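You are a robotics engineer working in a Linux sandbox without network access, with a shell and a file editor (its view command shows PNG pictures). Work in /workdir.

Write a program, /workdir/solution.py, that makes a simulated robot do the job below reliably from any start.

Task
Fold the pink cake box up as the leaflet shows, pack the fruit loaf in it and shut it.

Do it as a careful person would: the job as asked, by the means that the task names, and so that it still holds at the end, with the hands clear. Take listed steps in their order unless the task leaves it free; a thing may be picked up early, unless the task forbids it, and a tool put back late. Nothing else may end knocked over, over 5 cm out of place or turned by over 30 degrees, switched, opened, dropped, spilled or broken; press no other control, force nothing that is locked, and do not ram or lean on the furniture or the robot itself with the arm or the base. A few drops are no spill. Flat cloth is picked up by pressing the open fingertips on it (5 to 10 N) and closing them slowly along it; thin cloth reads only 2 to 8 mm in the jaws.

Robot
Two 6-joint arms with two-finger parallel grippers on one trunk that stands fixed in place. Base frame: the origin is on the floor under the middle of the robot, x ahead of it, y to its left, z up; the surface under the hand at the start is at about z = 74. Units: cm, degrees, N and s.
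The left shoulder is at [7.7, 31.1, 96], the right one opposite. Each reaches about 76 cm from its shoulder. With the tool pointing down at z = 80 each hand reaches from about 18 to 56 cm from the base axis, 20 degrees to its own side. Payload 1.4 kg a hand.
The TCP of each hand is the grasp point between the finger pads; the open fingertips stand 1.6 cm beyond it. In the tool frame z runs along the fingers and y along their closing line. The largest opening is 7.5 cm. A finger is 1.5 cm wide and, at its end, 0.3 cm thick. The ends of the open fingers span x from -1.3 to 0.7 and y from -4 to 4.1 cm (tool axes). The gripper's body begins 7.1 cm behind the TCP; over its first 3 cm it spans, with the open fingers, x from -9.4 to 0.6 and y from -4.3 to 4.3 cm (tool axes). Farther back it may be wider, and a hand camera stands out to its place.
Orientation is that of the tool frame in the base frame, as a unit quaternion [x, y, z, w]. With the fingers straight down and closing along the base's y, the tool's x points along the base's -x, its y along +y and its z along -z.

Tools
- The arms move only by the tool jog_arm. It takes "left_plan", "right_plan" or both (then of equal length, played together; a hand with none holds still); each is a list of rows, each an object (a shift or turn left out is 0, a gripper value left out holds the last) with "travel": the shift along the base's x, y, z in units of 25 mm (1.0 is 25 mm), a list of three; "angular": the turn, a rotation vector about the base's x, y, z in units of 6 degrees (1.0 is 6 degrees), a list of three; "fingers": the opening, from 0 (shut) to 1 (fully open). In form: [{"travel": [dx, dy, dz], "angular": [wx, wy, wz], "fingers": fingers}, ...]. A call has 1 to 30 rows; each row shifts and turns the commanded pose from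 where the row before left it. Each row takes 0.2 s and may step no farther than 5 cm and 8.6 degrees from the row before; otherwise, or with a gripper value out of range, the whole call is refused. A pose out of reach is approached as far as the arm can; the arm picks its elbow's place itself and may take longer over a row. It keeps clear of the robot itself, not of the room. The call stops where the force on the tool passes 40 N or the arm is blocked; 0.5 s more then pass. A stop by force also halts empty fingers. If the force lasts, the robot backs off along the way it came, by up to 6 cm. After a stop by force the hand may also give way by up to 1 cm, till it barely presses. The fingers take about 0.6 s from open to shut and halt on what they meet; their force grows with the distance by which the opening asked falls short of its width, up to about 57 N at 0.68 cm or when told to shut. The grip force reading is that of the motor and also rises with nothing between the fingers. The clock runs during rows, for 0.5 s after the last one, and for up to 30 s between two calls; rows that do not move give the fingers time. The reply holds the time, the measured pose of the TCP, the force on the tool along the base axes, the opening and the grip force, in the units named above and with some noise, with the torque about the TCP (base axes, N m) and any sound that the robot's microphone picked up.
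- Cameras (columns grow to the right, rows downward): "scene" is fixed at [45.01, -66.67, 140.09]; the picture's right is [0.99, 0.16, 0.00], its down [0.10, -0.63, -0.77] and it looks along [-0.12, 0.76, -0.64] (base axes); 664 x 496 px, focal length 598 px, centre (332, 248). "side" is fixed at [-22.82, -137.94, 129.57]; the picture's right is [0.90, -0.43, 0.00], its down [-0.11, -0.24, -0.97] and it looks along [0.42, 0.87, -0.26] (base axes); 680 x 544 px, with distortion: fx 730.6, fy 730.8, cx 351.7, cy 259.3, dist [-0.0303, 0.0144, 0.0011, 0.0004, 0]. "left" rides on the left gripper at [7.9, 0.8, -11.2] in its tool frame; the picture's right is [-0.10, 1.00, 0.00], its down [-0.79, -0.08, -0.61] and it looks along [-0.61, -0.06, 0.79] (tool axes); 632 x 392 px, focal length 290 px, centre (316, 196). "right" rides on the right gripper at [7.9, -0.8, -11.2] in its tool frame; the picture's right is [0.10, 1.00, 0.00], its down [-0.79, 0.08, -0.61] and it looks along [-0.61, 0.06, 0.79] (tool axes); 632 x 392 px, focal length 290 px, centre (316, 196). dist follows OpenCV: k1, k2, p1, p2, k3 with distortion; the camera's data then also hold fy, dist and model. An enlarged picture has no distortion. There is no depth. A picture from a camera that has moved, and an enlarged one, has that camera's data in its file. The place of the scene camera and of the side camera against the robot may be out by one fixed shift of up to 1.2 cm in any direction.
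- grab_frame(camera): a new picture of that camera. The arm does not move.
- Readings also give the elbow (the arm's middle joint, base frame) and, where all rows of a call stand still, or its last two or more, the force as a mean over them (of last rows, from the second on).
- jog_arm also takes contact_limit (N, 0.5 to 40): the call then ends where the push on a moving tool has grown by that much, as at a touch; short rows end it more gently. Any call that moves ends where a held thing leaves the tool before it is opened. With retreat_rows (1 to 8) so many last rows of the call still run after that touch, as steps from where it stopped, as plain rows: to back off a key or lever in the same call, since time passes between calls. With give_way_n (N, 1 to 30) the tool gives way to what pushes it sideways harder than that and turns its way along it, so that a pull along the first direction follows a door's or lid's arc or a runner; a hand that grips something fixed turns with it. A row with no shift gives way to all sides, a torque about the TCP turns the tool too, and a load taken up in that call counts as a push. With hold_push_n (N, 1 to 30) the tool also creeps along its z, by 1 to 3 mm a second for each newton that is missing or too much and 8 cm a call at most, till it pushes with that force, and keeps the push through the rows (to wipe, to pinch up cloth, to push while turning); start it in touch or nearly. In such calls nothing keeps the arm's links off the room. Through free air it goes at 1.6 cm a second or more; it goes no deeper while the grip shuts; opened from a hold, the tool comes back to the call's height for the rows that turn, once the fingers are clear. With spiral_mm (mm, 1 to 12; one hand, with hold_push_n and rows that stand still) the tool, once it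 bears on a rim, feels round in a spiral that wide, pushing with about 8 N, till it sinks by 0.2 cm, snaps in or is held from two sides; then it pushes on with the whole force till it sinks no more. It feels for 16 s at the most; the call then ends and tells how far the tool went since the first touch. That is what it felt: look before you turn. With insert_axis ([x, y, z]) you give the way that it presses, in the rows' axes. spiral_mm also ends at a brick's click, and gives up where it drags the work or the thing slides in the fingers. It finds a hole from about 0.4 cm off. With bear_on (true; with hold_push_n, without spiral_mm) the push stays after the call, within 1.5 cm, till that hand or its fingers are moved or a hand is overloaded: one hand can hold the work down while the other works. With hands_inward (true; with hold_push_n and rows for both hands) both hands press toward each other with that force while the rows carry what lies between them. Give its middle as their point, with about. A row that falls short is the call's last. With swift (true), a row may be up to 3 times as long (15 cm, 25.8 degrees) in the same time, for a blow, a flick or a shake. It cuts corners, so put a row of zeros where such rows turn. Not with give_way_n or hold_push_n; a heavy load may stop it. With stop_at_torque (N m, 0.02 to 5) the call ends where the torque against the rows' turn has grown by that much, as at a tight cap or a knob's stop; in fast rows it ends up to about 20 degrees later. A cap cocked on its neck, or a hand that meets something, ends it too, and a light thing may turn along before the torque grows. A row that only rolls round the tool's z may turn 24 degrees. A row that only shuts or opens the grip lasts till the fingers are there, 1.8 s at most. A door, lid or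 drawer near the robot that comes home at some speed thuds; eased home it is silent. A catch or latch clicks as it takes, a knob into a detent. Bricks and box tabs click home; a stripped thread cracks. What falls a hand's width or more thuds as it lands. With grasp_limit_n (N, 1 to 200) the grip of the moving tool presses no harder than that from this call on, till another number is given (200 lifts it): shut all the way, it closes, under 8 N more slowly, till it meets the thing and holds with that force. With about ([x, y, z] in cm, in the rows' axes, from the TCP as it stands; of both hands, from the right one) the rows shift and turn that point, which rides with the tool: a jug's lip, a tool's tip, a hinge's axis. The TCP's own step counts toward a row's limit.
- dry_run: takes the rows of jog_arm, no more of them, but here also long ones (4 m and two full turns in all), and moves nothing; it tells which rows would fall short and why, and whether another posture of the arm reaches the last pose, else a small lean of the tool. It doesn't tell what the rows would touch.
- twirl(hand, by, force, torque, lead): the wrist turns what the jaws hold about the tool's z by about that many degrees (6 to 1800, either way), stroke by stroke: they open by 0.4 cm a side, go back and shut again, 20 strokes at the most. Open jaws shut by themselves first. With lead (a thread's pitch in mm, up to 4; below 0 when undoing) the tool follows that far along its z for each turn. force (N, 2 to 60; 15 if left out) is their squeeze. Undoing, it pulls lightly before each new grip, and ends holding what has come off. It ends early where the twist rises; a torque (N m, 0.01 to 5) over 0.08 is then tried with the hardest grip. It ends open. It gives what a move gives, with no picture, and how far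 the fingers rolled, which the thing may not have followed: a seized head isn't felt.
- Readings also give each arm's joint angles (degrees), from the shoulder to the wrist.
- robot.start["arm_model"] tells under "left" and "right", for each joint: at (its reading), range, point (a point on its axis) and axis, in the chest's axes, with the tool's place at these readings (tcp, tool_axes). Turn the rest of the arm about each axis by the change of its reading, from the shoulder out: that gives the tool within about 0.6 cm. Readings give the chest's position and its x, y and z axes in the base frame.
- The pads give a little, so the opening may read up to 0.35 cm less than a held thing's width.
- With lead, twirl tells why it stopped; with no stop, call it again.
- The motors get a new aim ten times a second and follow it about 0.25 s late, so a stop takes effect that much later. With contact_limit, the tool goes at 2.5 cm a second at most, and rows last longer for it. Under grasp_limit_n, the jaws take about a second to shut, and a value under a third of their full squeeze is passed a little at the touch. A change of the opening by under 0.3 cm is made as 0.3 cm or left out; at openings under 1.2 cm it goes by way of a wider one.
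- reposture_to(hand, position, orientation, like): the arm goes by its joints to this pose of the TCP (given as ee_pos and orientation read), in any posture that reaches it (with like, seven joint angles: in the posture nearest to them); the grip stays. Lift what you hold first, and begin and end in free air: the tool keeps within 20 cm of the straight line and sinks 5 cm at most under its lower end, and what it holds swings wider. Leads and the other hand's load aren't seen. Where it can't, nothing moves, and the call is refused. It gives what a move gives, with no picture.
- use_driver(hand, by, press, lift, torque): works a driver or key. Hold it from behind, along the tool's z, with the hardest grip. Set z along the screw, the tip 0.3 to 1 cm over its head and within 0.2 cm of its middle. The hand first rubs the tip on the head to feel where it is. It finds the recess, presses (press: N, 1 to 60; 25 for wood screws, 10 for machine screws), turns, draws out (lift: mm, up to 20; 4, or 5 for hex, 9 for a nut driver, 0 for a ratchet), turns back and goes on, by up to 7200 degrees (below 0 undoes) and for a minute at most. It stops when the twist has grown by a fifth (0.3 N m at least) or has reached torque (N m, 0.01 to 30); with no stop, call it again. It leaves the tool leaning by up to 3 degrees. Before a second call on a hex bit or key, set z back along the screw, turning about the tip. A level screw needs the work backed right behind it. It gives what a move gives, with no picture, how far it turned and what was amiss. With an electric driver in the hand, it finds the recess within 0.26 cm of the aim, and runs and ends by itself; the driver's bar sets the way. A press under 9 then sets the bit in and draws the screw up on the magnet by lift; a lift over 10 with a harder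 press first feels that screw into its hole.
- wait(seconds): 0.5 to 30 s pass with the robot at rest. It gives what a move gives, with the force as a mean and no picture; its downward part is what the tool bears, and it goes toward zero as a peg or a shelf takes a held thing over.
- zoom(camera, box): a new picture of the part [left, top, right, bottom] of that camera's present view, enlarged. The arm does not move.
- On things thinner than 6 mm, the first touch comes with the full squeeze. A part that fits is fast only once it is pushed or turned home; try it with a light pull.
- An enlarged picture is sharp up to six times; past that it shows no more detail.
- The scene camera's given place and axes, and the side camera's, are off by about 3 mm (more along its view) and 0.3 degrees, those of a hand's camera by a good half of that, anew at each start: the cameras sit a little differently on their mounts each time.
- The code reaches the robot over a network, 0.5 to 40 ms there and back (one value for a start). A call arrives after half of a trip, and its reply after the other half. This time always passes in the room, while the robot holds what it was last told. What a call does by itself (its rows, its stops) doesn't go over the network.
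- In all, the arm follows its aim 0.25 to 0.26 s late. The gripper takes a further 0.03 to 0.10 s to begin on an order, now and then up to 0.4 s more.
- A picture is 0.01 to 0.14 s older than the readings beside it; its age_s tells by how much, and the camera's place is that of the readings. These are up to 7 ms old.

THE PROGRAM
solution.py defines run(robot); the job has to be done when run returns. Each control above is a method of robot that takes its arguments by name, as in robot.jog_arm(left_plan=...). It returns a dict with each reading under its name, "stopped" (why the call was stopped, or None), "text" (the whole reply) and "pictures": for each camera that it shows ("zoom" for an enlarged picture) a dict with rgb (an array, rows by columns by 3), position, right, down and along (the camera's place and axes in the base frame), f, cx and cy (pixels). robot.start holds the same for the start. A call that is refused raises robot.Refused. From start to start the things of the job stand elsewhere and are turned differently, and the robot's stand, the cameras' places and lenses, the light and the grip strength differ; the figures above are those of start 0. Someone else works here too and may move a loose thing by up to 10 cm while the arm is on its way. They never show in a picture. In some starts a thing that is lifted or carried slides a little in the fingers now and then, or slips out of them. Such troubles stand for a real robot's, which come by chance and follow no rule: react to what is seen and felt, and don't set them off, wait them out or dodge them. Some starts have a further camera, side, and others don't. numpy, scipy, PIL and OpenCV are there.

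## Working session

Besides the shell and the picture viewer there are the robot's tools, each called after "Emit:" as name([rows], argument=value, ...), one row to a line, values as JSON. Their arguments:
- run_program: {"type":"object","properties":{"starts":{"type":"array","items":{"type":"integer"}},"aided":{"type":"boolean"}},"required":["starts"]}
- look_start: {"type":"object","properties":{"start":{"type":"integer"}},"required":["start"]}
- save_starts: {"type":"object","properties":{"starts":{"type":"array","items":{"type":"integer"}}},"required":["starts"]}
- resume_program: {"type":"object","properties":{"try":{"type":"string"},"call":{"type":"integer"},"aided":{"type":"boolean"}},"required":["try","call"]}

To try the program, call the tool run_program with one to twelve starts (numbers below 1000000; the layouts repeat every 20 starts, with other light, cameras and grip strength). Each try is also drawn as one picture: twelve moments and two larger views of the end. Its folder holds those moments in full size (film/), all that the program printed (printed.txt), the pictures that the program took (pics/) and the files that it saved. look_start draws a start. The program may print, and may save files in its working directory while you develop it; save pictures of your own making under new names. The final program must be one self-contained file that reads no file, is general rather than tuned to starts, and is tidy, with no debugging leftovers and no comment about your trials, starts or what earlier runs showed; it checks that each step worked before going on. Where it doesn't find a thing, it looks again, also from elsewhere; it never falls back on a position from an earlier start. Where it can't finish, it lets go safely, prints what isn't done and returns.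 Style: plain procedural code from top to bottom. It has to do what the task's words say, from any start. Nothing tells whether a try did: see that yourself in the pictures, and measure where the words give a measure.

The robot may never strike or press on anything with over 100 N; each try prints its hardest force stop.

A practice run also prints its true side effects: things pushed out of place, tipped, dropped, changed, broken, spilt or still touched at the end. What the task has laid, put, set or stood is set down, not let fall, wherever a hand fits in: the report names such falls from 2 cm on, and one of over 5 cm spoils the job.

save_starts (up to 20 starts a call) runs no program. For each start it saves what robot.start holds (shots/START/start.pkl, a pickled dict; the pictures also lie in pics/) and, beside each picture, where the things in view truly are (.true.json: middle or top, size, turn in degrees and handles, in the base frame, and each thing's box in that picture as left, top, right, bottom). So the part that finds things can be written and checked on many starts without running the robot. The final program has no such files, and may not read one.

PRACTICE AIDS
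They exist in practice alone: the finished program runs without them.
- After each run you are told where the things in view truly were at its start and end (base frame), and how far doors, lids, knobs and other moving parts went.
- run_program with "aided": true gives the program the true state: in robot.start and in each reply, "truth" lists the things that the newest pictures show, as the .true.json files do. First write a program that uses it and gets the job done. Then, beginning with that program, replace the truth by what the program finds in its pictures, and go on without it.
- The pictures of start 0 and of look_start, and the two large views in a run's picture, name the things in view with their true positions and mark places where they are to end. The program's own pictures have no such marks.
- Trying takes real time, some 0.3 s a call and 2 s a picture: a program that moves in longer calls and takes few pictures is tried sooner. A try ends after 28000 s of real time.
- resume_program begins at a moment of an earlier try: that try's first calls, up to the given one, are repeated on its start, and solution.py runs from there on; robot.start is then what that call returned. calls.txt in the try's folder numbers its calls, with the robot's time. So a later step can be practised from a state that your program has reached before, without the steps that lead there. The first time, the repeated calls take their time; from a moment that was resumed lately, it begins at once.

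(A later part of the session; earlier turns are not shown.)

```bash
cd /workdir && cat src/task.py
```

```text
# ---------------------------------------------------------------- handling the box

DOWN = np.array([0.0, 0.0, -1.0])
FOR_SIDES, FOR_FRONT, FOR_BACK, FOR_LID = (39.5, 0, -90), (38, -3, 0), (41, -8, -2), (39, -3, -15)
FOR_WING = {-1: (48.5, -10, 18), 1: (38.5, -9, 25)}


def other(hand):
    return HANDS[hand == 'left']


def named(part, s):
    return part + ('R' if s > 0 else 'L')


def cos(deg):
    return np.cos(np.radians(deg))


def sin(deg):
    return np.sin(np.radians(deg))


def require(fact, trouble):
    if not fact:
        raise Failed(trouble)


def opening(hand):
    return S['reading'][hand + '_width']


def swing(hand, x, y):
    """The azimuth from the hand's shoulder to a place."""
    foot = S['arm'][hand]['point'][0]
    return np.degrees(np.arctan2(y - foot[1], x - foot[0]))


def sided(s, point, facing, lean=0.0, toward=0.0, **options):
    """hand_at for the box's right side (s = 1), or its mirror image for the left (s = -1)."""
    if s < 0:
        point, facing, toward = np.array(point, float) * [-1, 1, 1], 180 - facing, 180 - toward
    return hand_at(point, facing, lean, toward, **options)


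def over(x, y, z, facing=180.0, lean=0.0, toward=0.0):
    """hand_at in the base frame."""
    return hand_at([x, y, z], facing, lean, toward, frame=pose(p=[0, 0, TABLE + CARD / 2]))


def aside(hand):
    return over(32, 24 if hand == 'left' else -28, 15)


def pinch_card(hand, what):
    grip(4, **{hand: 0})
    require(opening(hand) > 0.08, 'the fingers missed ' + what)


def press(hand, T, force):
    """Holds the card down with the shut fingertips."""
    move({hand: raised(T, 0.6)}, 6, free=True)
    move({hand: [T, T]}, 3, push={hand: [0 * DOWN, force * DOWN]})


def let_go(hand, dz):
    T = S['aim'][hand]
    move({hand: [T, raised(T, dz)]}, 8)
    loosen((0.3, 1))


def is_at(place, slack=1.0):
    return np.linalg.norm(S['x'][:2] - place[:2]) < slack and abs(wrap(S['x'][2] - place[2])) < 3 * slack


def find_box(views=()):
    """Looks for the box from above, with all cameras, and from other places if it isn't seen."""
    if views and locate_box(views):
        return
    for x, y, z in ((32, np.clip(S['x'][1], -5, 8), 16), (27, 2, 20), (30, 12, 16), (37, -3, 16)):
        travel({'left': over(x, y + 14, z), 'right': over(x, y - 14, z)}, z)
        if locate_box([grab(name) for name in S['robot'].start['pictures']]):
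            return
    raise Failed('the box is not to be seen')


def drag(tracks, force=11.0):
    """Presses shut fingertips on the card and draws it along: {hand: points on the table}."""
    paths = {h: [over(*p, CARD, 155 if h == 'left' else 180) for p in t] for h, t in tracks.items()}
    travel({h: raised(p[0], 1.7) for h, p in paths.items()}, 9, width={h: 0 for h in tracks})
    move({h: [p[0], p[0]] for h, p in paths.items()}, 3, push={h: [0 * DOWN, force * DOWN] for h in tracks})
    pushes = {}
    for h, t in tracks.items():
        d = np.diff(t, axis=0)
        pull = np.c_[0.56 * d / np.maximum(np.linalg.norm(d, axis=1), 0.05)[:, None], -np.ones(len(d))] * force
        pushes[h] = np.vstack([pull[0], pull])
    move(paths, 7, push=pushes)
    move({h: [p[-1], p[-1], raised(p[-1], 4)] for h, p in paths.items()}, 8,
         push={h: [force / 2 * DOWN, 0 * DOWN, 0 * DOWN] for h in tracks})


def place_blank():
    """Drags the flat blank to where both hands can work on it, turning it where it is clear of the things around."""
    middle = np.array([0, 3.0, 0])
    for attempt in range(12):
        if is_at(FOR_SIDES, 1 + 0.1 * attempt):
            return
        centre, here, yaw = S['x'][:2].copy(), apply(box(), middle)[:2], S['x'][2]
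        spin = wrap(FOR_SIDES[2] - yaw)
        there = apply(box_frame(*FOR_SIDES), middle)[:2] if abs(spin) < 35 else np.array([38.0, 2] if spin > 0 else [37.0, -1])
        if np.linalg.norm(centre - [38, 1]) > 8:
            hand = 'left' if centre[1] > 0 else 'right'
            start, spin = centre + [np.clip(31 - centre[0], 0, 6), 0], 0.0
            shift = np.array([min(38 - centre[0], 41 - start[0]), np.clip(centre[1], -3, 2) - centre[1]])
            there = here + shift
            travel({other(hand): aside(other(hand))})
            drag({hand: np.linspace(start, start + shift / 0.9, 5)})
        else:
            spin = np.clip(spin, -50, 50)
            lead, steps = np.radians(spin / 0.8), np.linspace(0, 1, 7)[:, None]
            spokes = (centre - here) @ [1, 1j] + 2.5 + np.array([10.5j, -10.5j]) * np.exp(-0.5j * lead)
            drag({h: here + steps * (there - here) / 0.85 + (spoke * np.exp(1j * lead * steps)).view(float)
                  for h, spoke in zip(HANDS, spokes)})
        S['x'][:3] = *(there - turn([0, 0, 1], yaw + spin)[:2, :2] @ middle[:2]), yaw + spin
        find_box()
    raise Failed('the blank does not come to the working place')


def slide_held(hand, *stops):
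    """Slides the gripped box through places (x, y, yaw) on the table."""
    hold = np.linalg.inv(box()) @ S['aim'][hand]
    stops = np.vstack([[*S['x'][:2], stops[0][2] + wrap(S['x'][2] - stops[0][2])], stops])
    move({hand: [box_frame(*p) @ hold for a, b in zip(stops, stops[1:]) for p in np.linspace(a, b, 5)[1:]]}, 8, free=True)
    settle(hand)
    S['x'][:3] = stops[-1]
    loosen((0.6, 3))


def carry_by_side(s, *stops):
    """Takes the box by the top of a side and slides it through places."""
    hand = 'right' if s > 0 else 'left'

    def at(z):
        return sided(s, [7.65 + 4.5 * cos(angle(named('side', s))), -2, z], -90)
    travel({hand: at(8), other(hand): aside(other(hand))}, 9, width={hand: 3})
    look(hand)
    move({hand: [at(7.5), at(3.8)]}, 6, free=True)
    pinch_card(hand, 'the side')
    slide_held(hand, *stops)
    grip(**{hand: 3})
    move({hand: at(9)}, 8, free=True)
    look(hand)


def on_wall(z):
    return hand_at([-2.6, -4.75, z], 180)


def hold_front(place=None):
    """Grips the finished front wall with the right hand and brings the box to a place."""
    if not 0.6 < opening('right') < 1.2 or S['width']['right'] > 0:
        travel({'right': on_wall(8)}, 8, width={'right': 3})
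        look('right')
        move({'right': [on_wall(7.5), on_wall(3.4)]}, 6, free=True)
        settle('right')
        grip(4, right=0)
        require(0.6 < opening('right') < 1.2, 'the fingers missed the front wall')
    if place and not is_at(place):
        travel({'left': aside('left')}, 18)
        slide_held('right', place)
        look('right')


def leave_front():
    grip(right=3)
    move({'right': [on_wall(8), hand_at([-2.6, -21, 12], 180)]}, 12, free=True)


# ---------------------------------------------------------------- the leaflet's steps

def edge_pose(E, x, z, facing):
    """The pose in which the tip of an open finger's pad is x out from the crease E and z up, and that point of the hand."""
    ref = TIP + [0, 2 * np.sign(hand_at([0, 0, 0], facing, frame=E)[:3, 1] @ E[:3, 0]), 0]
    return hand_at([x, 0, z], facing, 15, 0, ref, E), ref


def lift_edge(hand, crease, length, facing, spot, force):
    """Breaks a flat panel's crease (x, y, the panel's azimuth): a pad bears on its cut edge and carries it up by friction,
    while the other hand holds the card down at the pose spot(z)."""
    holder = other(hand)

    def frame():
        return box() @ pose(turn([0, 0, 1], crease[2]), [*crease[:2], 0])

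    def at(x, z):
        return edge_pose(frame(), x, z, facing)[0]
    travel({holder: spot(7), hand: at(length + 0.65, 7)}, 8, width={holder: 0, hand: 4})
    look('left', 'right')
    move({holder: spot(2), hand: at(length + 0.65, 2)}, 8, free=True)
    press(holder, spot(0.25), force + 5)
    out, ref, held = frame()[:3, 0], edge_pose(frame(), 0, 0, facing)[1], S['push'][holder]
    move({hand: [at(length + 0.65, 0)] * 2}, 3, push={hand: [0 * DOWN, 4 * DOWN]}, ref=ref)
    move({hand: at(length, 0), holder: S['aim'][holder]}, 1,
         push={hand: 3 * DOWN - force * out, holder: held + force / 2.2 * out}, ref=ref)
    path, forces = [], []
    for a in np.linspace(0, 60, 11)[1:]:
        along, normal = cos(a) * out - sin(a) * DOWN, -sin(a) * out - cos(a) * DOWN
        path.append(at(length * cos(a) + 0.1 * sin(a), CARD / 2 + length * sin(a) - 0.1 * cos(a)))
        forces.append(-np.interp(a, [24, 60], [force, 11]) * along + np.interp(a, [0, 12, 30], [0, 2.6, 5]) * normal)
    move({hand: path}, 3, push={hand: forces}, ref=ref, rest=10)
    move({hand: [at(length, length), at(length + 1.8, 4.7)], holder: [S['aim'][holder]] * 2}, push={holder: held}, ref=ref)


def survey(**ranges):
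    travel({'right': sided(1, [12, -4, 14], -85), 'left': sided(-1, [12, -4, 14], -85)})
    look('left', 'right', **ranges)


def ready_for_sides():
    standing = [s for s in (1, -1) if angle(named('side', s)) > 70]
    if not is_at(FOR_SIDES, 2.2):
        carry_by_side(standing[0], FOR_SIDES) if standing else place_blank()


def fold_side(s):
    """Lifts a side, pushes it well past upright and holds it there, so that it springs back to upright."""
    name, hand = named('side', s), 'right' if s > 0 else 'left'
    holder = other(hand)

    def spot(z):
        return sided(s, [-2.8, -2, z], -87, 21, 200)

    def at(x, z):
        return sided(s, [x, -2.5, z], -90, 40, 0)
    ready_for_sides()
    if angle(name) < 14:
        lift_edge(hand, (7.65 * s, -2, 90 - 90 * s), 5.3, -90 * s, spot, 16)
    else:
        travel({holder: spot(2), hand: at(14.5, 4.5)}, 8, width={holder: 0, hand: 0})
        press(holder, spot(0.25), 22)
    move({hand: [at(14.5, 4.5), at(14.5, 0.8)]}, width={hand: 0}, free=True)
    move({hand: [at(14, 0.3), at(12, 0.3)]}, 4, push={hand: 2 * DOWN})
    arc = [at(7.65 + 4 * cos(a), CARD / 2 + 4 * sin(a)) for a in np.linspace(20, 158, 11)]
    move({hand: arc}, 7)
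    wait(12)
    move({hand: arc[:4:-1] + [at(10.5, 6.5)]}, 8)
    expect(8, **{name: 85})
    let_go(holder, 6)
    survey(**{name: (0, 110)})
    require(angle(name) > 76, 'the side stays at %.0f degrees' % angle(name))


def fold_front_ear(s):
    """Takes a front ear by its top and turns it in, past square, as it springs back."""
    name, hand = named('fear', s), 'right' if s > 0 else 'left'
    holder, now = other(hand), max(angle(name), 0)

    def at(a, z=3.4, place=None):
        place = a if place is None else place
        return sided(s, [7.65 - 3.7 * sin(place), -4.82 - 3.7 * cos(place), z], 90 - a, 25, 90 - a)

    def spot(z):
        return sided(s, [-3.5, 8.5, z], -103, 14, 175)
    ready_for_sides()
    first = max(now, next((a for a in range(30, 70, 3) if reaches(hand, at(a - 3, 8, 0), at(a - 3, 3.4, a))), 70))
    travel({holder: spot(7), hand: at(first, 7.5, now)}, 8, width={holder: 0, hand: 7.5})
    look('left', 'right')
    move({holder: spot(2), hand: at(first, 7, now)}, 8, free=True)
    press(holder, spot(0.25), 16)
    move({hand: at(first, place=now)}, 6, free=True)
    move({hand: at(first)}, 3, width={hand: 1.5})
    pinch_card(hand, 'the ear')
    move({hand: [at(a) for a in np.linspace(first, 150, 11)[1:]]}, 5)
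    wait(8)
    move({hand: [at(a) for a in np.linspace(150, 90, 6)[1:]]}, 6)
    grip(**{hand: 2})
    expect(6, **{name: 88})
    move({hand: at(90, 8)}, 8)
    let_go(holder, 6)
    travel({holder: sided(s, [-12, 2, 14], -95)})
    survey(**{name: (0, 110)})
    require(angle(name) > 74, 'the ear stays at %.0f degrees' % angle(name))


def turn_to_front():
    if not is_at(FOR_FRONT, 2):
        carry_by_side(1, *[p for p in ((35, -5, -80), (33, -5, -30)) if p[2] > wrap(S['x'][2])], FOR_FRONT)
    require(is_at(FOR_FRONT, 2), 'the box slipped in the fingers')


def pusher(y, z, width=0.0, lean=40.0):
    """The pose in which the inner fingertip is at this place before the front wall, the hand leaning outward."""
    return hand_at([-2.6, y, z], 180, lean, -90, TIP + [0, width / 2, 0])


def tipped(deg):
    """The box's frame when it is tipped forward over its front crease."""
    return box() @ hinge([0, -5.2, -CARD / 2], [1, 0, 0], deg)


def crease_front():
    """Tips the tray forward by an ear, which bends the front crease against the table and leaves the front wall raised."""
    def at(z):
        return hand_at([-4.2, -4.82, z], 180)
    travel({'right': at(8), 'left': aside('left')}, 9, width={'right': 3})
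    look('right')
    move({'right': [at(7.5), at(2.8)]}, 6, free=True)
    pinch_card('right', 'the ear')
    path = [tipped(deg) @ np.linalg.inv(box()) @ S['aim']['right'] for deg in np.linspace(0, 55, 6)]
    move({'right': path}, 8, push={'right': 8 * DOWN})
    wait(4)
    move({'right': path[-2::-1]}, 8, push={'right': np.outer([6, 4, 2, 1, 0], DOWN)})
    grip(right=2)
    move({'right': [at(8), at(10)]}, 8, free=True)
    expect(6, front=25)
    loosen((0.5, 2))


def roll_front():
    """Pushes the front wall upright, then rolls the inner wall over with one finger while the other backs the wall.
    The finger pushes close to the two creases, so that the strip between them bends over first."""
    def roll(a, top, r, lean, force):
        y = -5.15 + 0.68 * sin(top) + r * sin(a) - CARD / 2 * cos(a)
        z = 5.44 + 0.68 * cos(top) + r * cos(a) + CARD / 2 * sin(a)
        width = (y + 5.3) / cos(lean) + np.interp(a, [90, 135], [1, 0])
        move({'right': pusher(y, z, width, lean)}, 2, width={'right': width},
             push={'right': force * box()[:3, :3] @ [0, max(0, cos(a)), -sin(a)]})
        expect(4, front=90, top=top, inner=a - top)

    def spot(z):
        return hand_at([-3, 2.9, z], 180, 35, 95)
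    travel({'left': spot(7), 'right': pusher(-18, 8)}, 10, width={'left': 0, 'right': 0})
    look('left', 'right', front=(0, 70))
    require(angle('front') > 14, 'the front wall stays flat')
    move({'left': spot(1.5), 'right': pusher(-17, 2.5)}, 8, free=True)
    press('left', spot(0.25), 20)
    move({'right': [pusher(-5.15 - r * cos(a), r * sin(a)) for a, r in ((22, 8), (50, 7.6), (70, 7.5), (91, 7.5))]}, 6)
    for step in ((30, 19, 2.4, 40, 10), (55, 44, 2.4, 36, 10), (80, 69, 2.5, 32, 10), (100, 87, 2.6, 28, 12)):
        roll(*step)
    let_go('left', 1)
    move({'left': [hand_at([-3, 7, 7], 180, 33, 95), hand_at([-3, 16, 10], 180)]}, free=True)
    for step in ((118, 88, 2.6, 18, 13), (135, 88, 2.7, 8, 11), (150, 88, 3.2, 0, 8), (152, 88, 4.3, 0, 6), (155, 88, 5.3, 0, 5)):
        roll(*step)
    move({'right': pusher(-3.3, 0.3, 3.0, 0)}, 2, width={'right': 3.0}, push={'right': 6 * DOWN})
    require(tip('right')[2] < 2, 'the inner wall does not roll over')


def lock_front():
    """Squeezes the double wall gently, till the tabs find their slots, then presses on its top till both have clicked."""
    for _ in range(4):
        move({'right': on_wall(1.3)}, 2, width={'right': 2.0})
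        for width in (1.65, 1.3, 0.95, 0.6, 1.3, 3):
            grip(2, right=width)
        expect(3, front=90, top=80, inner=100, sideL=89, sideR=89, fearL=90, fearR=90)
        loosen((0.5, 2))
        move({'right': on_wall(7.5)}, 6, free=True)
        grip(right=0)
        look('right')
        press('right', on_wall(5.7), 20)
        move({'right': [on_wall(5.7), on_wall(7.5), on_wall(7.5)]}, 8, width={'right': [0, 0, 3]})
        if S['clicks'] >= 2:
            expect(1, front=90, top=89, inner=91)
            return
        move({'right': on_wall(0.3)}, 6, free=True)
    raise Failed('the tabs do not click into their slots')


def fold_front():
    turn_to_front()
    crease_front()
    roll_front()
    lock_front()


def fold_back_ear(s):
    """Pushes a back ear round with the left fingertips, well past square."""
    name, path, push = named('bear', s), [], []
    hold_front(FOR_BACK)
    now = angle(name)
    for a in np.linspace(max(now, 0) - 25, 143 if now < 40 else 155, 10):
        along, normal = np.array([-sin(a), cos(a)]), np.array([cos(a), sin(a)])
        p = np.array([7.65, 4.82]) + np.interp(a, [0, 150], [4.3, 3.2]) * along + [1.5, 0.5] * normal
        path.append(hand_at([s * p[0], p[1], 3.8], 180, 52, 100.5 + 5.5 * s))
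        push.append(box()[:3, :2] @ (-normal * [s, 1]) * 3.5 * (a > now))
    travel({'left': path[0]}, 7.5, width={'left': 0})
    move({'left': path}, 6, push={'left': push})
    wait(8)
    move({'left': path[:2:-1] + [raised(path[3], 4)]}, 8)
    expect(6, **{name: 88})
    look('right', **{name: (0, 120)})
    require(angle(name) > 78, 'the ear stays at %.0f degrees' % angle(name))


def raise_back():
    """Tips the tray up by its front wall, so that the left hand gets under the lid and can push the back wall upright."""
    def behind(tip_by, a, r):
        return hand_at(apply(np.linalg.inv(box()) @ tipped(tip_by), [-2, 5.15 + r * cos(a), r * sin(a)]), 180, 55, 111)
    hold_front(FOR_BACK)
    hold = np.linalg.inv(box()) @ S['aim']['right']
    travel({'left': hand_at([-2, 27, 8], 180, 55, 111)}, 9, width={'left': 0})
    move({'right': [tipped(t) @ hold for t in (0, 10, 20, 30, 38)]}, 8, free=True)
    steps = ((38, -22, 19), (38, -8, 16), (28, 14, 16), (14, 36, 15.5), (0, 60, 14), (0, 75, 11), (0, 88, 9), (0, 97, 9))
    move({'right': [tipped(t) @ hold for t, _, _ in steps], 'left': [behind(*step) for step in steps]}, 8)
    wait(8)
    move({'left': [behind(0, 70, 11), behind(0, 40, 15), behind(0, 25, 20)]}, 8)
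    grip(right=3)
    move({'right': on_wall(8)}, 8, free=True)
    expect(5, back=47)
    loosen((0.5, 2), lid=2)
    travel({'left': hand_at([0, 21, 19], 175, 25, 120)}, 19)
    look('left', 'right', back=(0, 70))
    require(angle('back') > 32, 'the back wall stays at %.0f degrees' % angle('back'))


def fold_wing(s):
    """Grips a wing's front edge and rolls it far over, so that it springs back to square."""
    name = named('wing', s)

    def at(back, wing, y=16.3):
        F = panel_frames(box(), {'back': back, 'lid': angle('lid'), name: wing})[name]
        return hand_at([3.3, 0, CARD / 2], 180, 5, 0, frame=F @ pose([[s, 0, 0], [0, 0, 1], [0, -s, 0]], [7.22 * s, y, 0]))
    hold_front(FOR_WING[s])
    first, last = max(angle(name), 12), 158 if angle(name) < 40 else 164
    travel({'left': at(angle('back'), first, 23)}, 20, width={'left': 5})
    look('left', 'right')
    back = angle('back')
    move({'left': [at(back, first, 23), at(back, first)]}, 6, free=True)
    pinch_card('left', 'the wing')
    move({'left': [at(back - 3, a) for a in np.linspace(first, last, 14)[1:]]}, 6)
    wait(8)
    move({'left': [at(back - 3, a) for a in np.linspace(last, 92, 6)[1:]]}, 6)
    grip(left=3)
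    move({'left': at(back - 3, 92, 24)}, 8, free=True)
    expect(5, **{name: 92})
    loosen((0.3, 1), back=3)
    look('left', 'right', **{name: (0, 110)})
    require(angle(name) > 85, 'the wing stays at %.0f degrees' % angle(name))


def fold_flap():
    """Grips the flap and folds it just past square: it has to keep its spring, which holds the lid shut."""
    def at(back, flap, r=1.3):
        F = panel_frames(box(), {'back': back, 'lid': angle('lid'), 'flap': flap})['flap']
        return hand_at([-1, 0, r + CARD / 2], 180, 12, 180, frame=F @ pose(turn([1, 0, 0], -90), [0, 19.8, 0]))
    hold_front(FOR_LID)
    first = max(angle('flap'), 8)
    travel({'left': at(angle('back'), first, 6.5)}, 18, width={'left': 4})
    look('left', 'right')
    back = angle('back')
    move({'left': [at(back, first, 6.5), at(back, first)]}, 6, free=True)
    pinch_card('left', 'the flap')
    leave_front()
    move({'left': [at(*p) for p in np.linspace((back, first), (24, 108), 10)[1:]]}, 6)
    wait(8)
    move({'left': [at(*p) for p in np.linspace((24, 108), (back, 63), 5)[1:]]}, 6)
    grip(left=3)
    move({'left': at(back, 63, 7)}, 8, free=True)
    expect(5, flap=62)
    loosen((1, 3), back=3)
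    travel({'left': hand_at([3, 21, 20], 170, 25, 120), 'right': on_wall(10)}, 10)
    look('left', 'right', flap=(0, 90))
    require(angle('flap') > 48, 'the flap stays at %.0f degrees' % angle('flap'))


def lid_frame(lid):
    """The lid's frame when it has turned so far from lying flat open: the back wall rises first."""
    return panel_frames(box(), {'back': min(lid, 90), 'lid': max(lid - 90, 0)})['lid']


def on_lid(F, y, z, slant, finger):
    """The left hand's pose with one fingertip at a place in the lid's frame F, the fingers slanting against the lid."""
    ref = TIP + [0.6, finger, 0]
    return hand_at([-1.4, y, z], 180, 90 + slant, 90, ref, F) @ hinge(ref, [0, 1, 0], -20)


def on_flap(F, flap, r, slant, gap):
    """The left hand's pose and opening with one fingertip on the flap, r from its crease, and the other a gap off the lid."""
    z = CARD / 2 * (1 - cos(flap)) + r * sin(flap)
    width = z / cos(slant) + gap
    return on_lid(F, 19.8 + r * cos(flap) + CARD / 2 * sin(flap), z, slant, -width / 2), width


def shut_lid():
    """Takes the corner of lid and flap between the open fingers, bends the flap in, brings it down inside the front wall
    and presses the lid home."""
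    def bring(lid, flap, r, slant, gap, force):
        T, width = on_flap(lid_frame(lid), flap, r, slant, gap)
        along = min(lid, 118)
        move({'left': T}, 4, width={'left': width}, push={'left': box()[:3, 1:3] @ [-force * cos(along), -force * sin(along)]})
        if lid > 130:
            settle('left', within=0.2)
        expect(5, back=min(lid, 88), lid=max(lid - 88, 0), flap=flap)
    hold_front(FOR_LID)
    T, width = on_flap(frames()['lid'], angle('flap') - 45, 4.2, 22, 3)
    travel({'left': T}, 18, width={'left': width})
    look('left', 'right')
    T, width = on_flap(frames()['lid'], angle('flap') - 4, 3.1, 24, 2.5)
    move({'left': T}, 4, width={'left': width}, free=True)
    for step in ((56, 78, 3.1, 26, 2, 1.7), (66, 92, 3.1, 30, 0.8, 3), (75, 98, 3.1, 32, 0.3, 3.3)):
        bring(*step)
    leave_front()
    travel({'right': over(36, -32, 14)}, 12)
    for step in ((92, 100, 3.1, 32, 0, 3.5), (107, 100, 3.1, 33, 0, 3.5), (122, 102, 3.1, 35, 0, 3.5),
                 (140, 114, 3.0, 40, 0, 3.3), (149, 125, 2.9, 42, 0, 3.2), (158, 124, 2.9, 46, 0, 3.2)):
        bring(*step)
    path = [on_lid(lid_frame(lid), 15.3, 0, slant, 2.9) for lid, slant in ((161, 66), (163, 85), (172, 94), (182, 104))]
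    move({'left': path}, 3, width={'left': 5.8}, push={'left': np.outer([3, 3.5, 6, 10], DOWN)}, ref=TIP + [0.6, 2.9, 0])
    wait(8)
    let_go('left', 9)
    expect(3, back=88, lid=92, flap=88)
    loosen((0.6, 2))
    travel({'left': hand_at([0, 16, 15], 175, 15, 100), 'right': hand_at([0, -12, 13], 180)}, 13)
    look('left', 'right', lid=(40, 96))
    require(angle('back') + angle('lid') > 172, 'the lid does not stay shut')


# ---------------------------------------------------------------- the loaf

PARKING = (50.0, -25.5)


def find_loaf():
    """Where the loaf lies (x, y, yaw), by the camera that shows it best; the hands look about for it if none does."""
    for x, y in ((None, None), (33, -18), (28, -2), (30, -32), (42, -24)):
        if x:
            travel({'right': over(x, y, 17), 'left': aside('left')}, 17)
        seen = [see_loaf(grab(name)) for name in S['robot'].start['pictures'] if name != 'left' or x]
        seen = min(filter(None, seen), key=lambda s: s[3], default=None)
        if seen and seen[3] < 5:
            return seen[:3]
    raise Failed('the loaf is not to be seen')


def loaf_frame(x, y, yaw, z=0.0):
    return pose(turn([0, 0, 1], yaw), [x, y, TABLE + CARD / 2 + z])


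def take_loaf(x, y, yaw):
    """Goes over the loaf, looking till it lies still between the open fingers, and grips it lightly across its middle.
    Returns where it lies and the hand's pose in that frame."""
    for _ in range(6):
        home = swing('right', x, y) + 180
        yaw = home + (yaw - home + 90) % 180 - 90
        holds = [hand_at([0.6, 0, 0.8 + 0.03 * lean], 0, lean, home - yaw, frame=pose(p=[0, 0, CARD / 2])) for lean in range(0, 40, 5)]
        hold = next((H for H in holds if reaches('right', *(loaf_frame(x, y, yaw, z) @ H for z in (0, 9)))), holds[-1])
        travel({'right': loaf_frame(x, y, yaw, 7) @ hold}, 8.5, width={'right': 7.5})
        settle('right')
        seen = see_loaf(grab('right')) or (*find_loaf(), 9)
        spin = (seen[2] - yaw + 90) % 180 - 90
        moved = np.hypot(seen[0] - x, seen[1] - y) + abs(spin) / 10
        x, y, yaw = seen[0], seen[1], yaw + spin
        if moved < 1.5 and seen[3] < 3:
            break
    else:
        raise Failed('the loaf is not seen clearly')
    move({'right': [loaf_frame(x, y, yaw, z) @ hold for z in (4, 0)]}, 6, free=True)
    settle('right')
    grip(9, right=0, grasp_limit_n=3.5)
    holding_loaf()
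    return (x, y, yaw), hold


def holding_loaf():
    S['loaded'] = 3 < opening('right') < 5.8
    require(S['loaded'], 'the loaf is not in the fingers')


def put_loaf(T, width):
    holding_loaf()
    move({'right': T}, 5, free=True)
    grip(4, right=width, grasp_limit_n=200)
    S['loaded'] = False
    move({'right': raised(T, 8)}, 7, free=True)


def park_loaf():
    """Sets the loaf down at the far right, clear of the folding."""
    place = find_loaf()
    if np.hypot(place[0] - PARKING[0], place[1] - PARKING[1]) < 2.5:
        return
    (x, y, yaw), hold = take_loaf(*place)
    upright = hold[2, 2] < -0.999
    goal = (*PARKING, 180 if upright else yaw + swing('right', *PARKING) - swing('right', x, y))
    move({'right': [loaf_frame(x, y, yaw, 1.3) @ hold, loaf_frame(*goal, 1.3) @ hold]}, 8, free=True)
    put_loaf(loaf_frame(*goal, 0.1) @ hold, 7.5)
    seen = see_loaf(grab('right'))
    require(seen and np.hypot(seen[0] - PARKING[0], seen[1] - PARKING[1]) < 3, 'the loaf is not where it was put')


def loaf_is_in():
    travel({'right': hand_at([0, 0, 9.5], 180)}, 9, width={'right': 7.5})
    seen = see_loaf(look('right')[0], CARD)
    if not seen:
        return False
    x, y, _ = apply(np.linalg.inv(box()), [*seen[:2], TABLE])
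    return abs(x) < 2.3 and abs(y) < 2.2 and seen[3] < 4


def pack_loaf():
    def inside(z):
        return loaf_frame(*apply(box(), [0, 0.1, 0])[:2], S['x'][2] + 180, z) @ hold
    travel({'left': aside('left')}, 19)
    (x, y, yaw), hold = take_loaf(*find_loaf())
    near = loaf_frame(*apply(box(), [1, -11.5, 0])[:2], S['x'][2] + 180, 1.5) @ hold
    move({'right': [loaf_frame(x, y, yaw, 1.5) @ hold, near]}, 8, free=True)
    holding_loaf()
    move({'right': [raised(near, 5.5), inside(7)]}, 8, free=True)
    settle('right')
    put_loaf(inside(0.4), 5.7)
    require(loaf_is_in(), 'the loaf does not lie in the box')


# ---------------------------------------------------------------- the job

def clear_hands():
    """Sets down what is carried, opens the fingers and draws both hands back."""
    for hand in HANDS:
        take_over(hand)
    if S['loaded']:
        drop = max(0.0, apply(tool('right'), TIP)[2] - TABLE - 1.2)
        attempt(move, {'right': raised(S['aim']['right'], -drop)}, 3, contact_limit=10)
        S['loaded'] = False
    attempt(grip, 4, grasp_limit_n=200, **{h: min(opening(h) + 2, 7.5) for h in HANDS})
    for hand in HANDS:
        for shift in (-3 * S['aim'][hand][:3, 2], -3 * S['aim'][hand][:3, 2], -4 * DOWN, -4 * DOWN):
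            if apply(S['aim'][hand], TIP)[2] < TABLE + 17:
                attempt(move, {hand: pose(p=shift) @ S['aim'][hand]}, 8)


def attempt(action, *arguments, **options):
    """Does an action; returns what went wrong, or None."""
    try:
        action(*arguments, **options)
    except (Failed, S['robot'].Refused) as trouble:
        return str(trouble) or 'the robot refused'


def begin():
    pictures = S['robot'].start['pictures']
    for hand in HANDS:
        calibrate_mount(hand, pictures[hand])
    find_box([view_of(name, pic) for name, pic in pictures.items()])
    for hand in HANDS:
        S['aim'][hand] = tool(hand)


STEPS = [('find the blank', begin), ('put the loaf aside', park_loaf), ('place the blank', place_blank),
         ('fold the right side up', fold_side, 1), ('fold the left side up', fold_side, -1),
         ('turn the right front ear in', fold_front_ear, 1), ('turn the left front ear in', fold_front_ear, -1),
         ('fold and lock the front wall', fold_front),
         ('turn the left back ear in', fold_back_ear, -1), ('turn the right back ear in', fold_back_ear, 1),
         ('fold the back wall up', raise_back),
         ('fold the left wing in', fold_wing, -1), ('fold the right wing in', fold_wing, 1), ('fold the flap in', fold_flap),
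         ('pack the loaf', pack_loaf), ('shut the lid', shut_lid)]


def do_step(action, *arguments):
    """Does a step, with a fresh look and a new try when it goes wrong. Returns the last trouble, or None."""
    trouble = attempt(action, *arguments)
    for _ in range(4):
        if not trouble:
            break
        clear_hands()
        trouble = attempt(find_box) or attempt(action, *arguments)
    return trouble


def run(robot):
    start_estimate()
    start_motion(robot)
    for k, (what, *step) in enumerate(STEPS):
        trouble = do_step(*step)
        if trouble:
            clear_hands()
            print('Could not %s: %s. Not done: %s.' % (what, trouble, ', '.join(s[0] for s in STEPS[k:])))
            return
    print('The box is folded, packed and shut.')
```

```bash
cd /workdir && cat src/move.py src/dev.py
```

```text
# ---------------------------------------------------------------- moving the arms

TIP = np.array([0.0, 0.0, 1.6])
STIFFNESS = np.array([80.0, 80, 80, 10, 10, 10])


class Failed(Exception):
    """A step can't be done."""


def start_motion(robot):
    r = robot.start
    S.update(robot=robot, reading=r, arm={h: load_arm(r, h) for h in HANDS}, width={h: r[h + '_width'] for h in HANDS},
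             lag={h: np.array([[0.45, 1.6, 1.1, 1.1, 0.45, 0.6], [-0.45, -1.9, -1.3, -1.3, -0.45, -0.6]]) for h in HANDS},
             clicks=0, loaded=False, command={}, goal={}, aim={}, way={}, run={}, push={}, strain={})
    for h in HANDS:
        take_over(h)


def joints(hand):
    return inverse(S['arm'][hand], read_pose(S['reading'], hand), read_joints(S['reading'], hand))[0]


def take_over(hand):
    """Starts the hand's command afresh from where it stands."""
    S['command'][hand], S['goal'][hand] = joints(hand), joints(hand)
    S['aim'][hand], S['way'][hand], S['run'][hand] = tool(hand), np.zeros(6), np.zeros(6)
    S['push'][hand], S['strain'][hand] = np.zeros(3), np.zeros(6)


def strain(hand, q, force, ref):
    """By how many degrees the soft joints must be led for a point of the hand to push with a force."""
    T, J, _ = forward(S['arm'][hand], q, True)
    torque = np.degrees(J[:3]).T @ force + J[3:].T @ np.cross(T[:3, :3] @ ref, force)
    return np.degrees(torque / 100 / STIFFNESS)


def solve(hand, T, q):
    """The joint readings at which the hand truly has this pose, or None."""
    arm = S['arm'][hand]
    for _ in range(3):
        last = q
        q, miss = inverse(arm, nudged(T, -error_basis(hand, q) @ S['x'][ERROR_AT[hand]]), q)
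        if np.abs(q - last).max() < 1:
            break
    room = np.minimum(q - arm['range'][:, 0], arm['range'][:, 1] - q)
    return q if miss < 0.01 and (room > [3, 3, 8, 3, 3, 3]).all() else None


def between(A, B, t):
    return pose(Rot.from_rotvec(t * rotvec(B[:3, :3] @ A[:3, :3].T), degrees=True).as_matrix() @ A[:3, :3],
                A[:3, 3] + t * (B[:3, 3] - A[:3, 3]))


def rows_between(hand, start, end, count=None):
    """The equal rows from one joint command to another; as few as the step limits allow unless a count is given."""
    A, B = forward(S['arm'][hand], start), forward(S['arm'][hand], end)
    shift, spin = B[:3, 3] - A[:3, 3], rotvec(B[:3, :3] @ A[:3, :3].T)
    n = count or int(max(np.linalg.norm(shift) / 4.8, np.linalg.norm(spin) / 8.4)) + 1
    return [{'travel': (shift / n / 2.5).tolist(), 'angular': (spin / n / 6).tolist()} for _ in range(n)]


def send(commands, widths, **options):
    """Plays joint commands ({hand: list}) and finger openings ({hand: list}) as rows.
    The robot stops whenever card or cake leaves a grip; then the rest is played and the caller checks the grip."""
    count, done, slips = len(next(iter(commands.values()))), 0, 0
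    commands = {h: commands.get(h, [S['command'][h]] * count) for h in HANDS}
    while done < count:
        rows, steps, last = {h: [] for h in HANDS}, [], dict(S['command'])
        for i in range(done, count):
            n = max(len(rows_between(h, last[h], commands[h][i])) for h in HANDS)
            if steps and len(steps) + n > 30:
                break
            for h in HANDS:
                fingers = {'fingers': float(np.clip(widths[h][i] / 7.5, 0, 1))} if h in widths else {}
                rows[h] += [{**row, **fingers} for row in rows_between(h, last[h], commands[h][i], n)]
                last[h] = commands[h][i]
            steps += [i] * n
        r = S['reading'] = S['robot'].jog_arm(left_plan=rows['left'], right_plan=rows['right'], **options)
        S['clicks'] += sum(line.count('click') for line in r['text'].splitlines() if line.startswith('heard'))
        trouble = r['stopped'] or next((k + ': ' + str(r[k]) for k in r if 'out of reach' in k), None)
        if not trouble:
            S['command'], done = last, steps[-1] + 1
        elif 'left the tool' in trouble and slips < 6:
            row = re.search(r'row (\d+)', trouble)
            S['command'], slips = {h: joints(h) for h in HANDS}, slips + 1
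            done = steps[min(int(row[1]), len(steps)) - 1 if row else -1]
        else:
            for h in HANDS:
                take_over(h)
            raise Failed(trouble)
    S['width'].update({h: w[-1] for h, w in widths.items()})


def follow(goals, widths=None, strains=None, free=False, rest=1, **options):
    """Leads the arms through joint goals, each command ahead of its goal by the joint's friction."""
    commands, widths = {}, {h: list(w) + [w[-1]] * rest for h, w in (widths or {}).items()}
    for h, path in goals.items():
        commands[h], c = [], S['command'][h]
        for q, lead in zip(path, strains[h] if strains else np.zeros((len(path), 6))):
            d = q - S['goal'][h]
            give = d + 0.05 * (lead - S['strain'][h])
            way = np.where(np.abs(give) > 0.01, np.sign(give), S['way'][h])
            c = np.where(way == S['way'][h], c + d - S['strain'][h], q + np.where(way > 0, *S['lag'][h])) + lead
            S['strain'][h] = lead
            S['run'][h] = np.where(way == S['way'][h], S['run'][h], 0) + np.abs(d)
            S['goal'][h], S['way'][h] = q, way
            commands[h].append(c)
        commands[h] += [c] * rest
    send(commands, widths, **options)
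    for h in goals if free else ():
        lead = S['command'][h] - joints(h)
        for j in np.nonzero(S['run'][h] > 1.5)[0]:
            lag = S['lag'][h][int(S['way'][h][j] < 0)]
            lag[j] += 0.4 * np.clip(lead[j] - lag[j], -1, 1)


def move(paths, speed=12.0, width=None, push=None, ref=TIP, **options):
    """Moves the hands together along straight lines through true poses ({hand: pose or list})."""
    paths = {h: [S['aim'][h]] + (p if isinstance(p, list) else [p]) for h, p in paths.items()}
    goals, widths = {h: [] for h in paths}, {h: [] for h in width or {}}
    opening = {h: [S['width'][h]] + list(np.broadcast_to(w, len(paths[h]) - 1)) for h, w in (width or {}).items()}
    forces = {h: np.vstack([S['push'][h], np.broadcast_to((push or {}).get(h, np.zeros(3)), (len(p) - 1, 3))])
              for h, p in paths.items()}
    strains = {h: [] for h in paths}
    for k in range(len(next(iter(paths.values()))) - 1):
        far = max(max(np.linalg.norm(p[k + 1][:3, 3] - p[k][:3, 3]) / (0.2 * speed), np.linalg.norm(forces[h][k + 1] - forces[h][k]) / 4,
                      np.linalg.norm(rotvec(p[k + 1][:3, :3] @ p[k][:3, :3].T)) / min(7.0, 1.2 * speed)) for h, p in paths.items())
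        n = max(1, int(far + 0.999))
        for h, p in paths.items():
            for t in np.arange(1, n + 1) / n:
                q = solve(h, between(p[k], p[k + 1], t), goals[h][-1] if goals[h] else S['goal'][h])
                if q is None:
                    raise Failed('the %s hand does not reach %s' % (h, p[k + 1][:3, 3].round(1)))
                goals[h].append(q)
                strains[h].append(strain(h, q, forces[h][k] + t * (forces[h][k + 1] - forces[h][k]), ref))
                if h in widths:
                    widths[h].append(opening[h][k] + t * (opening[h][k + 1] - opening[h][k]))
    for h, p in paths.items():
        S['aim'][h], S['push'][h] = p[-1], forces[h][-1]
    follow(goals, widths, strains, **options)


def settle(*hands, within=0.1):
    """Corrects free hands till they are where they are meant to be."""
    for _ in range(3):
        commands = {}
        for h in hands:
            T, A = tool(h), S['aim'][h]
            if np.linalg.norm(apply(T, TIP) - apply(A, TIP)) > within or np.linalg.norm(rotvec(T[:3, :3] @ A[:3, :3].T)) > 1.2:
                q = solve(h, A, S['goal'][h])
                if q is None:
                    continue
                miss = q - joints(h)
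                way = np.where(np.abs(miss) > 0.08, np.sign(miss), S['way'][h])
                c = np.where(way == S['way'][h], S['command'][h] + miss, q + np.where(way > 0, *S['lag'][h]) + S['strain'][h])
                S['goal'][h], S['way'][h], S['run'][h] = q, way, np.zeros(6)
                commands[h] = [c] * 2
        if not commands:
            return
        send(commands, {})


def grip(rest=3, **widths):
    options = {k: widths.pop(k) for k in list(widths) if k not in HANDS}
    send({h: [S['command'][h]] * rest for h in widths}, {h: [w] * rest for h, w in widths.items()}, **options)


def posture(hand, T):
    """Joint readings for a pose, whatever the arm's present posture."""
    foot = S['arm'][hand]['point'][0]
    swing = np.degrees(np.arctan2(T[1, 3] - foot[1], T[0, 3] - foot[0]))
    for roll in (0, -80, 80):
        q = solve(hand, T, np.array([swing, 30, 90, 50, 90, roll]))
        if q is not None:
            return q
    return None


def reaches(hand, *poses):
    return all(posture(hand, T) is not None for T in poses)


def travel(targets, height=8.0, width=None, speed=18.0):
    """Takes free hands up, over at a height above the table (or as high as they reach), and down to poses."""
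    def lifted(hand, T):
        lift = max(0.0, TABLE + height - apply(T, TIP)[2])
        return next((raised(T, dz) for dz in np.linspace(lift, 0, 8) if reaches(hand, raised(T, dz))), T)
    for h, T in targets.items():
        if not reaches(h, T):
            raise Failed('the %s hand does not reach %s' % (h, T[:3, 3].round(1)))
    move({h: lifted(h, S['aim'][h]) for h in targets}, speed, free=True)
    above = {h: lifted(h, T) for h, T in targets.items()}
    ends = {h: posture(h, T) for h, T in above.items()}
    n = int(max(np.abs((q - S['goal'][h]) / [4, 4, 5, 6, 6, 7]).max() for h, q in ends.items())) + 1
    follow({h: np.linspace(S['goal'][h], q, n + 1)[1:] for h, q in ends.items()},
           {h: np.linspace(S['width'][h], w, n + 1)[1:] for h, w in (width or {}).items()}, free=True)
    S['aim'].update(above)
    if any(not np.allclose(above[h], T) for h, T in targets.items()):
        move(targets, min(speed, 10), free=True)


def wait(seconds):
    S['reading'] = S['robot'].wait(seconds=seconds)


def hand_at(point, facing, lean=0.0, toward=0.0, ref=TIP, frame=None):
    """The tool pose, in the box's frame, with its point ref at the given point (z from the table), its camera side
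    turned to the azimuth facing, and its body leaning by lean degrees to the azimuth toward."""
    R = turn([-np.sin(np.radians(toward)), np.cos(np.radians(toward)), 0], lean) @ turn([0, 0, 1], facing) @ np.diag([1.0, -1, -1])
    return (box() if frame is None else frame) @ pose(R, np.asarray(point, float) - [0, 0, CARD / 2] - R @ ref)


def raised(T, dz):
    return pose(p=[0, 0, dz]) @ T


def tip(hand, ref=TIP):
    """Where a point of the hand is, in the box's frame with z from the table."""
    return apply(np.linalg.inv(box()) @ tool(hand), ref) + [0, 0, CARD / 2]


# ---- dev overlay (never part of the final program)
import pickle, time, sys, os, traceback, contextlib
np.set_printoptions(precision=2, suppress=True, linewidth=200)
NAMES={'front wall':'front','wall top':'top','inner wall':'inner','back wall':'back','lid':'lid','lid flap':'flap','right side':'sideR','left side':'sideL','right lid wing':'wingR','left lid wing':'wingL','right front ear':'fearR','left front ear':'fearL','right back ear':'bearR','left back ear':'bearL'}
DEV={'n':0,'depth':0,'last':{},'box':None,'loaf':None,'truth':{},'snap':(),'views':[],'stop':99,'resume':None,'retry':True,'keep':True}
def things(): return DEV['truth']
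def true_angles(): return {NAMES[n[14:]]:t['now'] for n,t in things().items() if n[14:] in NAMES and 'now' in t}
def true_box():
    t=things().get('pink cake box'); return t and np.array([*t['centre'][:2],t['yaw']])
def true_loaf():
    t=things().get('fruit loaf'); return t and np.array([*t['centre'][:2],t['yaw'],t['centre'][2]-TABLE])
def say(tag,*hands):
    r=S['reading']; a=true_angles()
    s='%s #%d t%.0f '%(tag,S['robot'].n,r['clock'])+' '.join('%s %.0f'%(k,v) for k,v in sorted(a.items()) if abs(v-DEV['last'].get(k,0))>1.5)
    DEV['last'].update({k:v for k,v in a.items() if abs(v-DEV['last'].get(k,0))>1.5})
    if 'lock_front' in tag: s+=' <%.1f %.1f %.1f>'%(a['front'],a['top'],a['inner'])
    for key,now in (('box',true_box()),('loaf',true_loaf())):
        if now is not None and (DEV[key] is None or np.abs((now-DEV[key])*([1,1,0.3,1][:len(now)])).max()>0.25):
            DEV[key]=now; s+=' | %s %s'%(key,now.round(1))
    t=things().get('pink cake box')
    if t and t.get('tilt',0)>3: s+=' tilt %.0f'%t['tilt']
    for h in hands:
        A=S['aim'][h];T=tool(h)
        s+=' | %s tip %s off %s F %s w %.2f'%(h[0],tip(h).round(1),((apply(T,TIP)-apply(A,TIP))@box()[:3,:3]).round(1),(np.array(r[h+'_force'])@box()[:3,:3]).round(0),r[h+'_width'])
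    print(re.sub(r'\[ ','[',re.sub(r' +',' ',s)))
def draw(view,x,scale=1):
    im=cv2.resize(view['pic']['rgb'],None,fx=scale,fy=scale,interpolation=cv2.INTER_CUBIC)
    hid=cv2.resize(view['hidden'].astype(np.uint8),im.shape[1::-1])>0
    im[hid,2]=np.minimum(im[hid,2].astype(int)+50,255)
    R,t,ok=match_outline(view,frames(x),3)
    for r,o in zip(R,ok):
        cv2.circle(im,tuple(np.round(((r[4:6]+0.5)*scale-0.5)*4).astype(int)),5,(0,255,0) if o else (0,80,255),-1,cv2.LINE_AA,2)
    return im
def keep(tag,v,overlay=False):
    DEV['n']+=1
    cv2.imwrite('s%03d_%s.jpg'%(DEV['n'],tag),(draw(v,S['x']) if overlay else v['pic']['rgb'])[:,:,::-1])
def snap(tag,*names,radius=15):
    for n in names: keep(tag+'_'+n,_grab(n,box()[:3,3]+[0,0,3],radius))
def state(): return {k:v for k,v in S.items() if k!='robot'}
class Counted:
    def __init__(s,robot): s._r=robot; s.n=0; s.start=robot.start; s.Refused=robot.Refused; s.take(robot.start)
    def take(s,r): DEV['truth'].update({t['name']:t for t in r.get('truth',[])})
    def __getattr__(s,k):
        f=getattr(s._r,k)
        def g(**kw):
            s.n+=1
            r=f(**kw); s.take(r)
            for l in r['text'].split('\n'):
                if k in('jog_arm','wait') and not l.startswith(('head pan','left_','right_','clock','chest','left joints','right joints','truth','[','{',' ')): print('  NOTE',s.n,l[:160])
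            return r
        return g
def where(depth=2):
    f=sys._getframe(depth)
    while f.f_code.co_name in ('attempt','<listcomp>','<genexpr>','<dictcomp>'): f=f.f_back
    return '%s:%d'%(f.f_code.co_name,f.f_lineno)
def traced(f,hands):
    def g(*a,**k):
        DEV['depth']+=1
        try: return f(*a,**k)
        finally:
            DEV['depth']-=1
            if not DEV['depth']: say(' %s %s'%(f.__name__[0],where()),*hands(a,k))
    return g
move=traced(move,lambda a,k:a[0]); travel=traced(travel,lambda a,k:()); grip=traced(grip,lambda a,k:[h for h in k if h in HANDS]); wait=traced(wait,lambda a,k:())
_grab,_look,_locate,_see_loaf,_attempt=grab,look,locate_box,see_loaf,attempt
def grab(*a,**k):
    v=_grab(*a,**k); DEV['views'].append(v); return v
def report(tag,views,before,extra):
    b=true_box(); t=true_angles(); e=S['x'][:3]-b if b is not None else np.zeros(3); e[2]=wrap(e[2])
    print('LOOK %d %s #%d agree %s err %s '%(DEV['n']+1,tag,S['robot'].n,' '.join('%d/%d'%tally([v],S['x']) for v in views),e.round(1))+' '.join('%s %.0f/%.0f'%(k,angle(k),v) for k,v in sorted(t.items()) if abs(angle(k)-v)>3.5),'cpu %.1f'%(time.process_time()-DEV['t0']))
    if DEV['keep']:
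        pickle.dump({'tag':tag,'before':before,'extra':extra,'truth':(b,t),'arm':S['arm'],'views':[{**{k:v[k] for k in ('name','read','basis') if k in v},'pic':{**v['pic'],'rgb':cv2.imencode('.jpg',v['pic']['rgb'],[1,95,cv2.IMWRITE_JPEG_SAMPLING_FACTOR,cv2.IMWRITE_JPEG_SAMPLING_FACTOR_444])[1]}} for v in views]},open('l%03d.pkl'%(DEV['n']+1),'wb'))
    for v in views: keep(tag.split(':')[0]+'_'+v['name'],v,True)
def look(*a,**k):
    DEV['views']=[]; before=S['x'].copy(),S['P'].copy(); DEV['t0']=time.process_time(); tag=where()
    try: return _look(*a,**k)
    finally: report(tag,DEV['views'],before,k)
def locate_box(views):
    before=S['x'].copy(),S['P'].copy(); DEV['t0']=time.process_time()
    ok=_locate(views); report('locate:%s'%ok,views,before,None); return ok
def see_loaf(view,*a):
    s=_see_loaf(view,*a); t=true_loaf()
    print('LOAF',DEV['n']+1,view['name'],s and np.round(s,1),'err',s and t is not None and np.round([s[0]-t[0],s[1]-t[1],(s[2]-t[2]+90)%180-90],1)); keep('loaf_'+view['name'],view)
    return s
def attempt(action,*a,**k):
    trouble=_attempt(action,*a,**k)
    if trouble:
        print('TROUBLE',action.__name__,a if action.__name__ not in('move','grip') else '',trouble,'#%d'%S['robot'].n)
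        if not DEV['retry']: snap('trouble',*[n for n in S['robot'].start['pictures'] if n!='scene']); raise SystemExit
    return trouble
def checkpoint(name):
    pickle.dump((state(),S['robot'].n,S['robot'].start,{k:DEV[k] for k in ('truth','last')}),open('cp_%s.pkl'%name,'wb'))
def restore(robot,path):
    s,robot.n,robot.start,d=pickle.load(open(path,'rb')); S.update(s); DEV.update(d); S['robot']=robot
def main(robot):
    first=0
    if DEV['resume']:
        path,first=glob_one(robot.start); restore(robot,path)
    else:
        start_estimate(); start_motion(robot)
    for k,(what,*step) in enumerate(STEPS):
        if k<first: continue
        if k>=DEV['stop']: checkpoint(k); print('STOP %d #%d t%.0f'%(k,robot.n,S['reading']['clock'])); break
        checkpoint(k); print('STEP %d %s #%d t%.0f'%(k,what,robot.n,S['reading']['clock']))
        trouble=do_step(*step)
        if trouble:
            clear_hands(); print('GAVE UP',what,trouble); break
    else: print('FINISHED')
    print('END',' '.join('%s %.0f'%kv for kv in sorted(true_angles().items())),'box',true_box(),'loaf',true_loaf(),'t%.0f'%S['reading']['clock'])
def glob_one(start):
    import glob
    best=None
    for log in glob.glob('/workdir/runs/%03d_*/log.txt'%DEV['resume']):
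        for m in re.finditer(r'^(?:STEP|STOP) (\d+) .*?t(\d+)$',open(log).read(),re.M):
            if abs(int(m[2])-start['clock'])<6:
                path=log.replace('log.txt','cp_%s.pkl'%m[1]); r=pickle.load(open(path,'rb'))[0]['reading']
                d=sum(np.abs(np.array(r[h+'_ee_pos'])-start[h+'_ee_pos']).sum() for h in HANDS)+0.001*abs(r['clock']-start['clock'])
                if best is None or d<best[0]: best=d,path,int(m[1])
    print('RESUME',best)
    return best[1:]
def run(robot):
    with open('log.txt','w',buffering=1) as f, contextlib.redirect_stdout(f):
        try: main(Counted(robot))
        except SystemExit: pass
        except Exception: print(traceback.format_exc()[-1200:])
```

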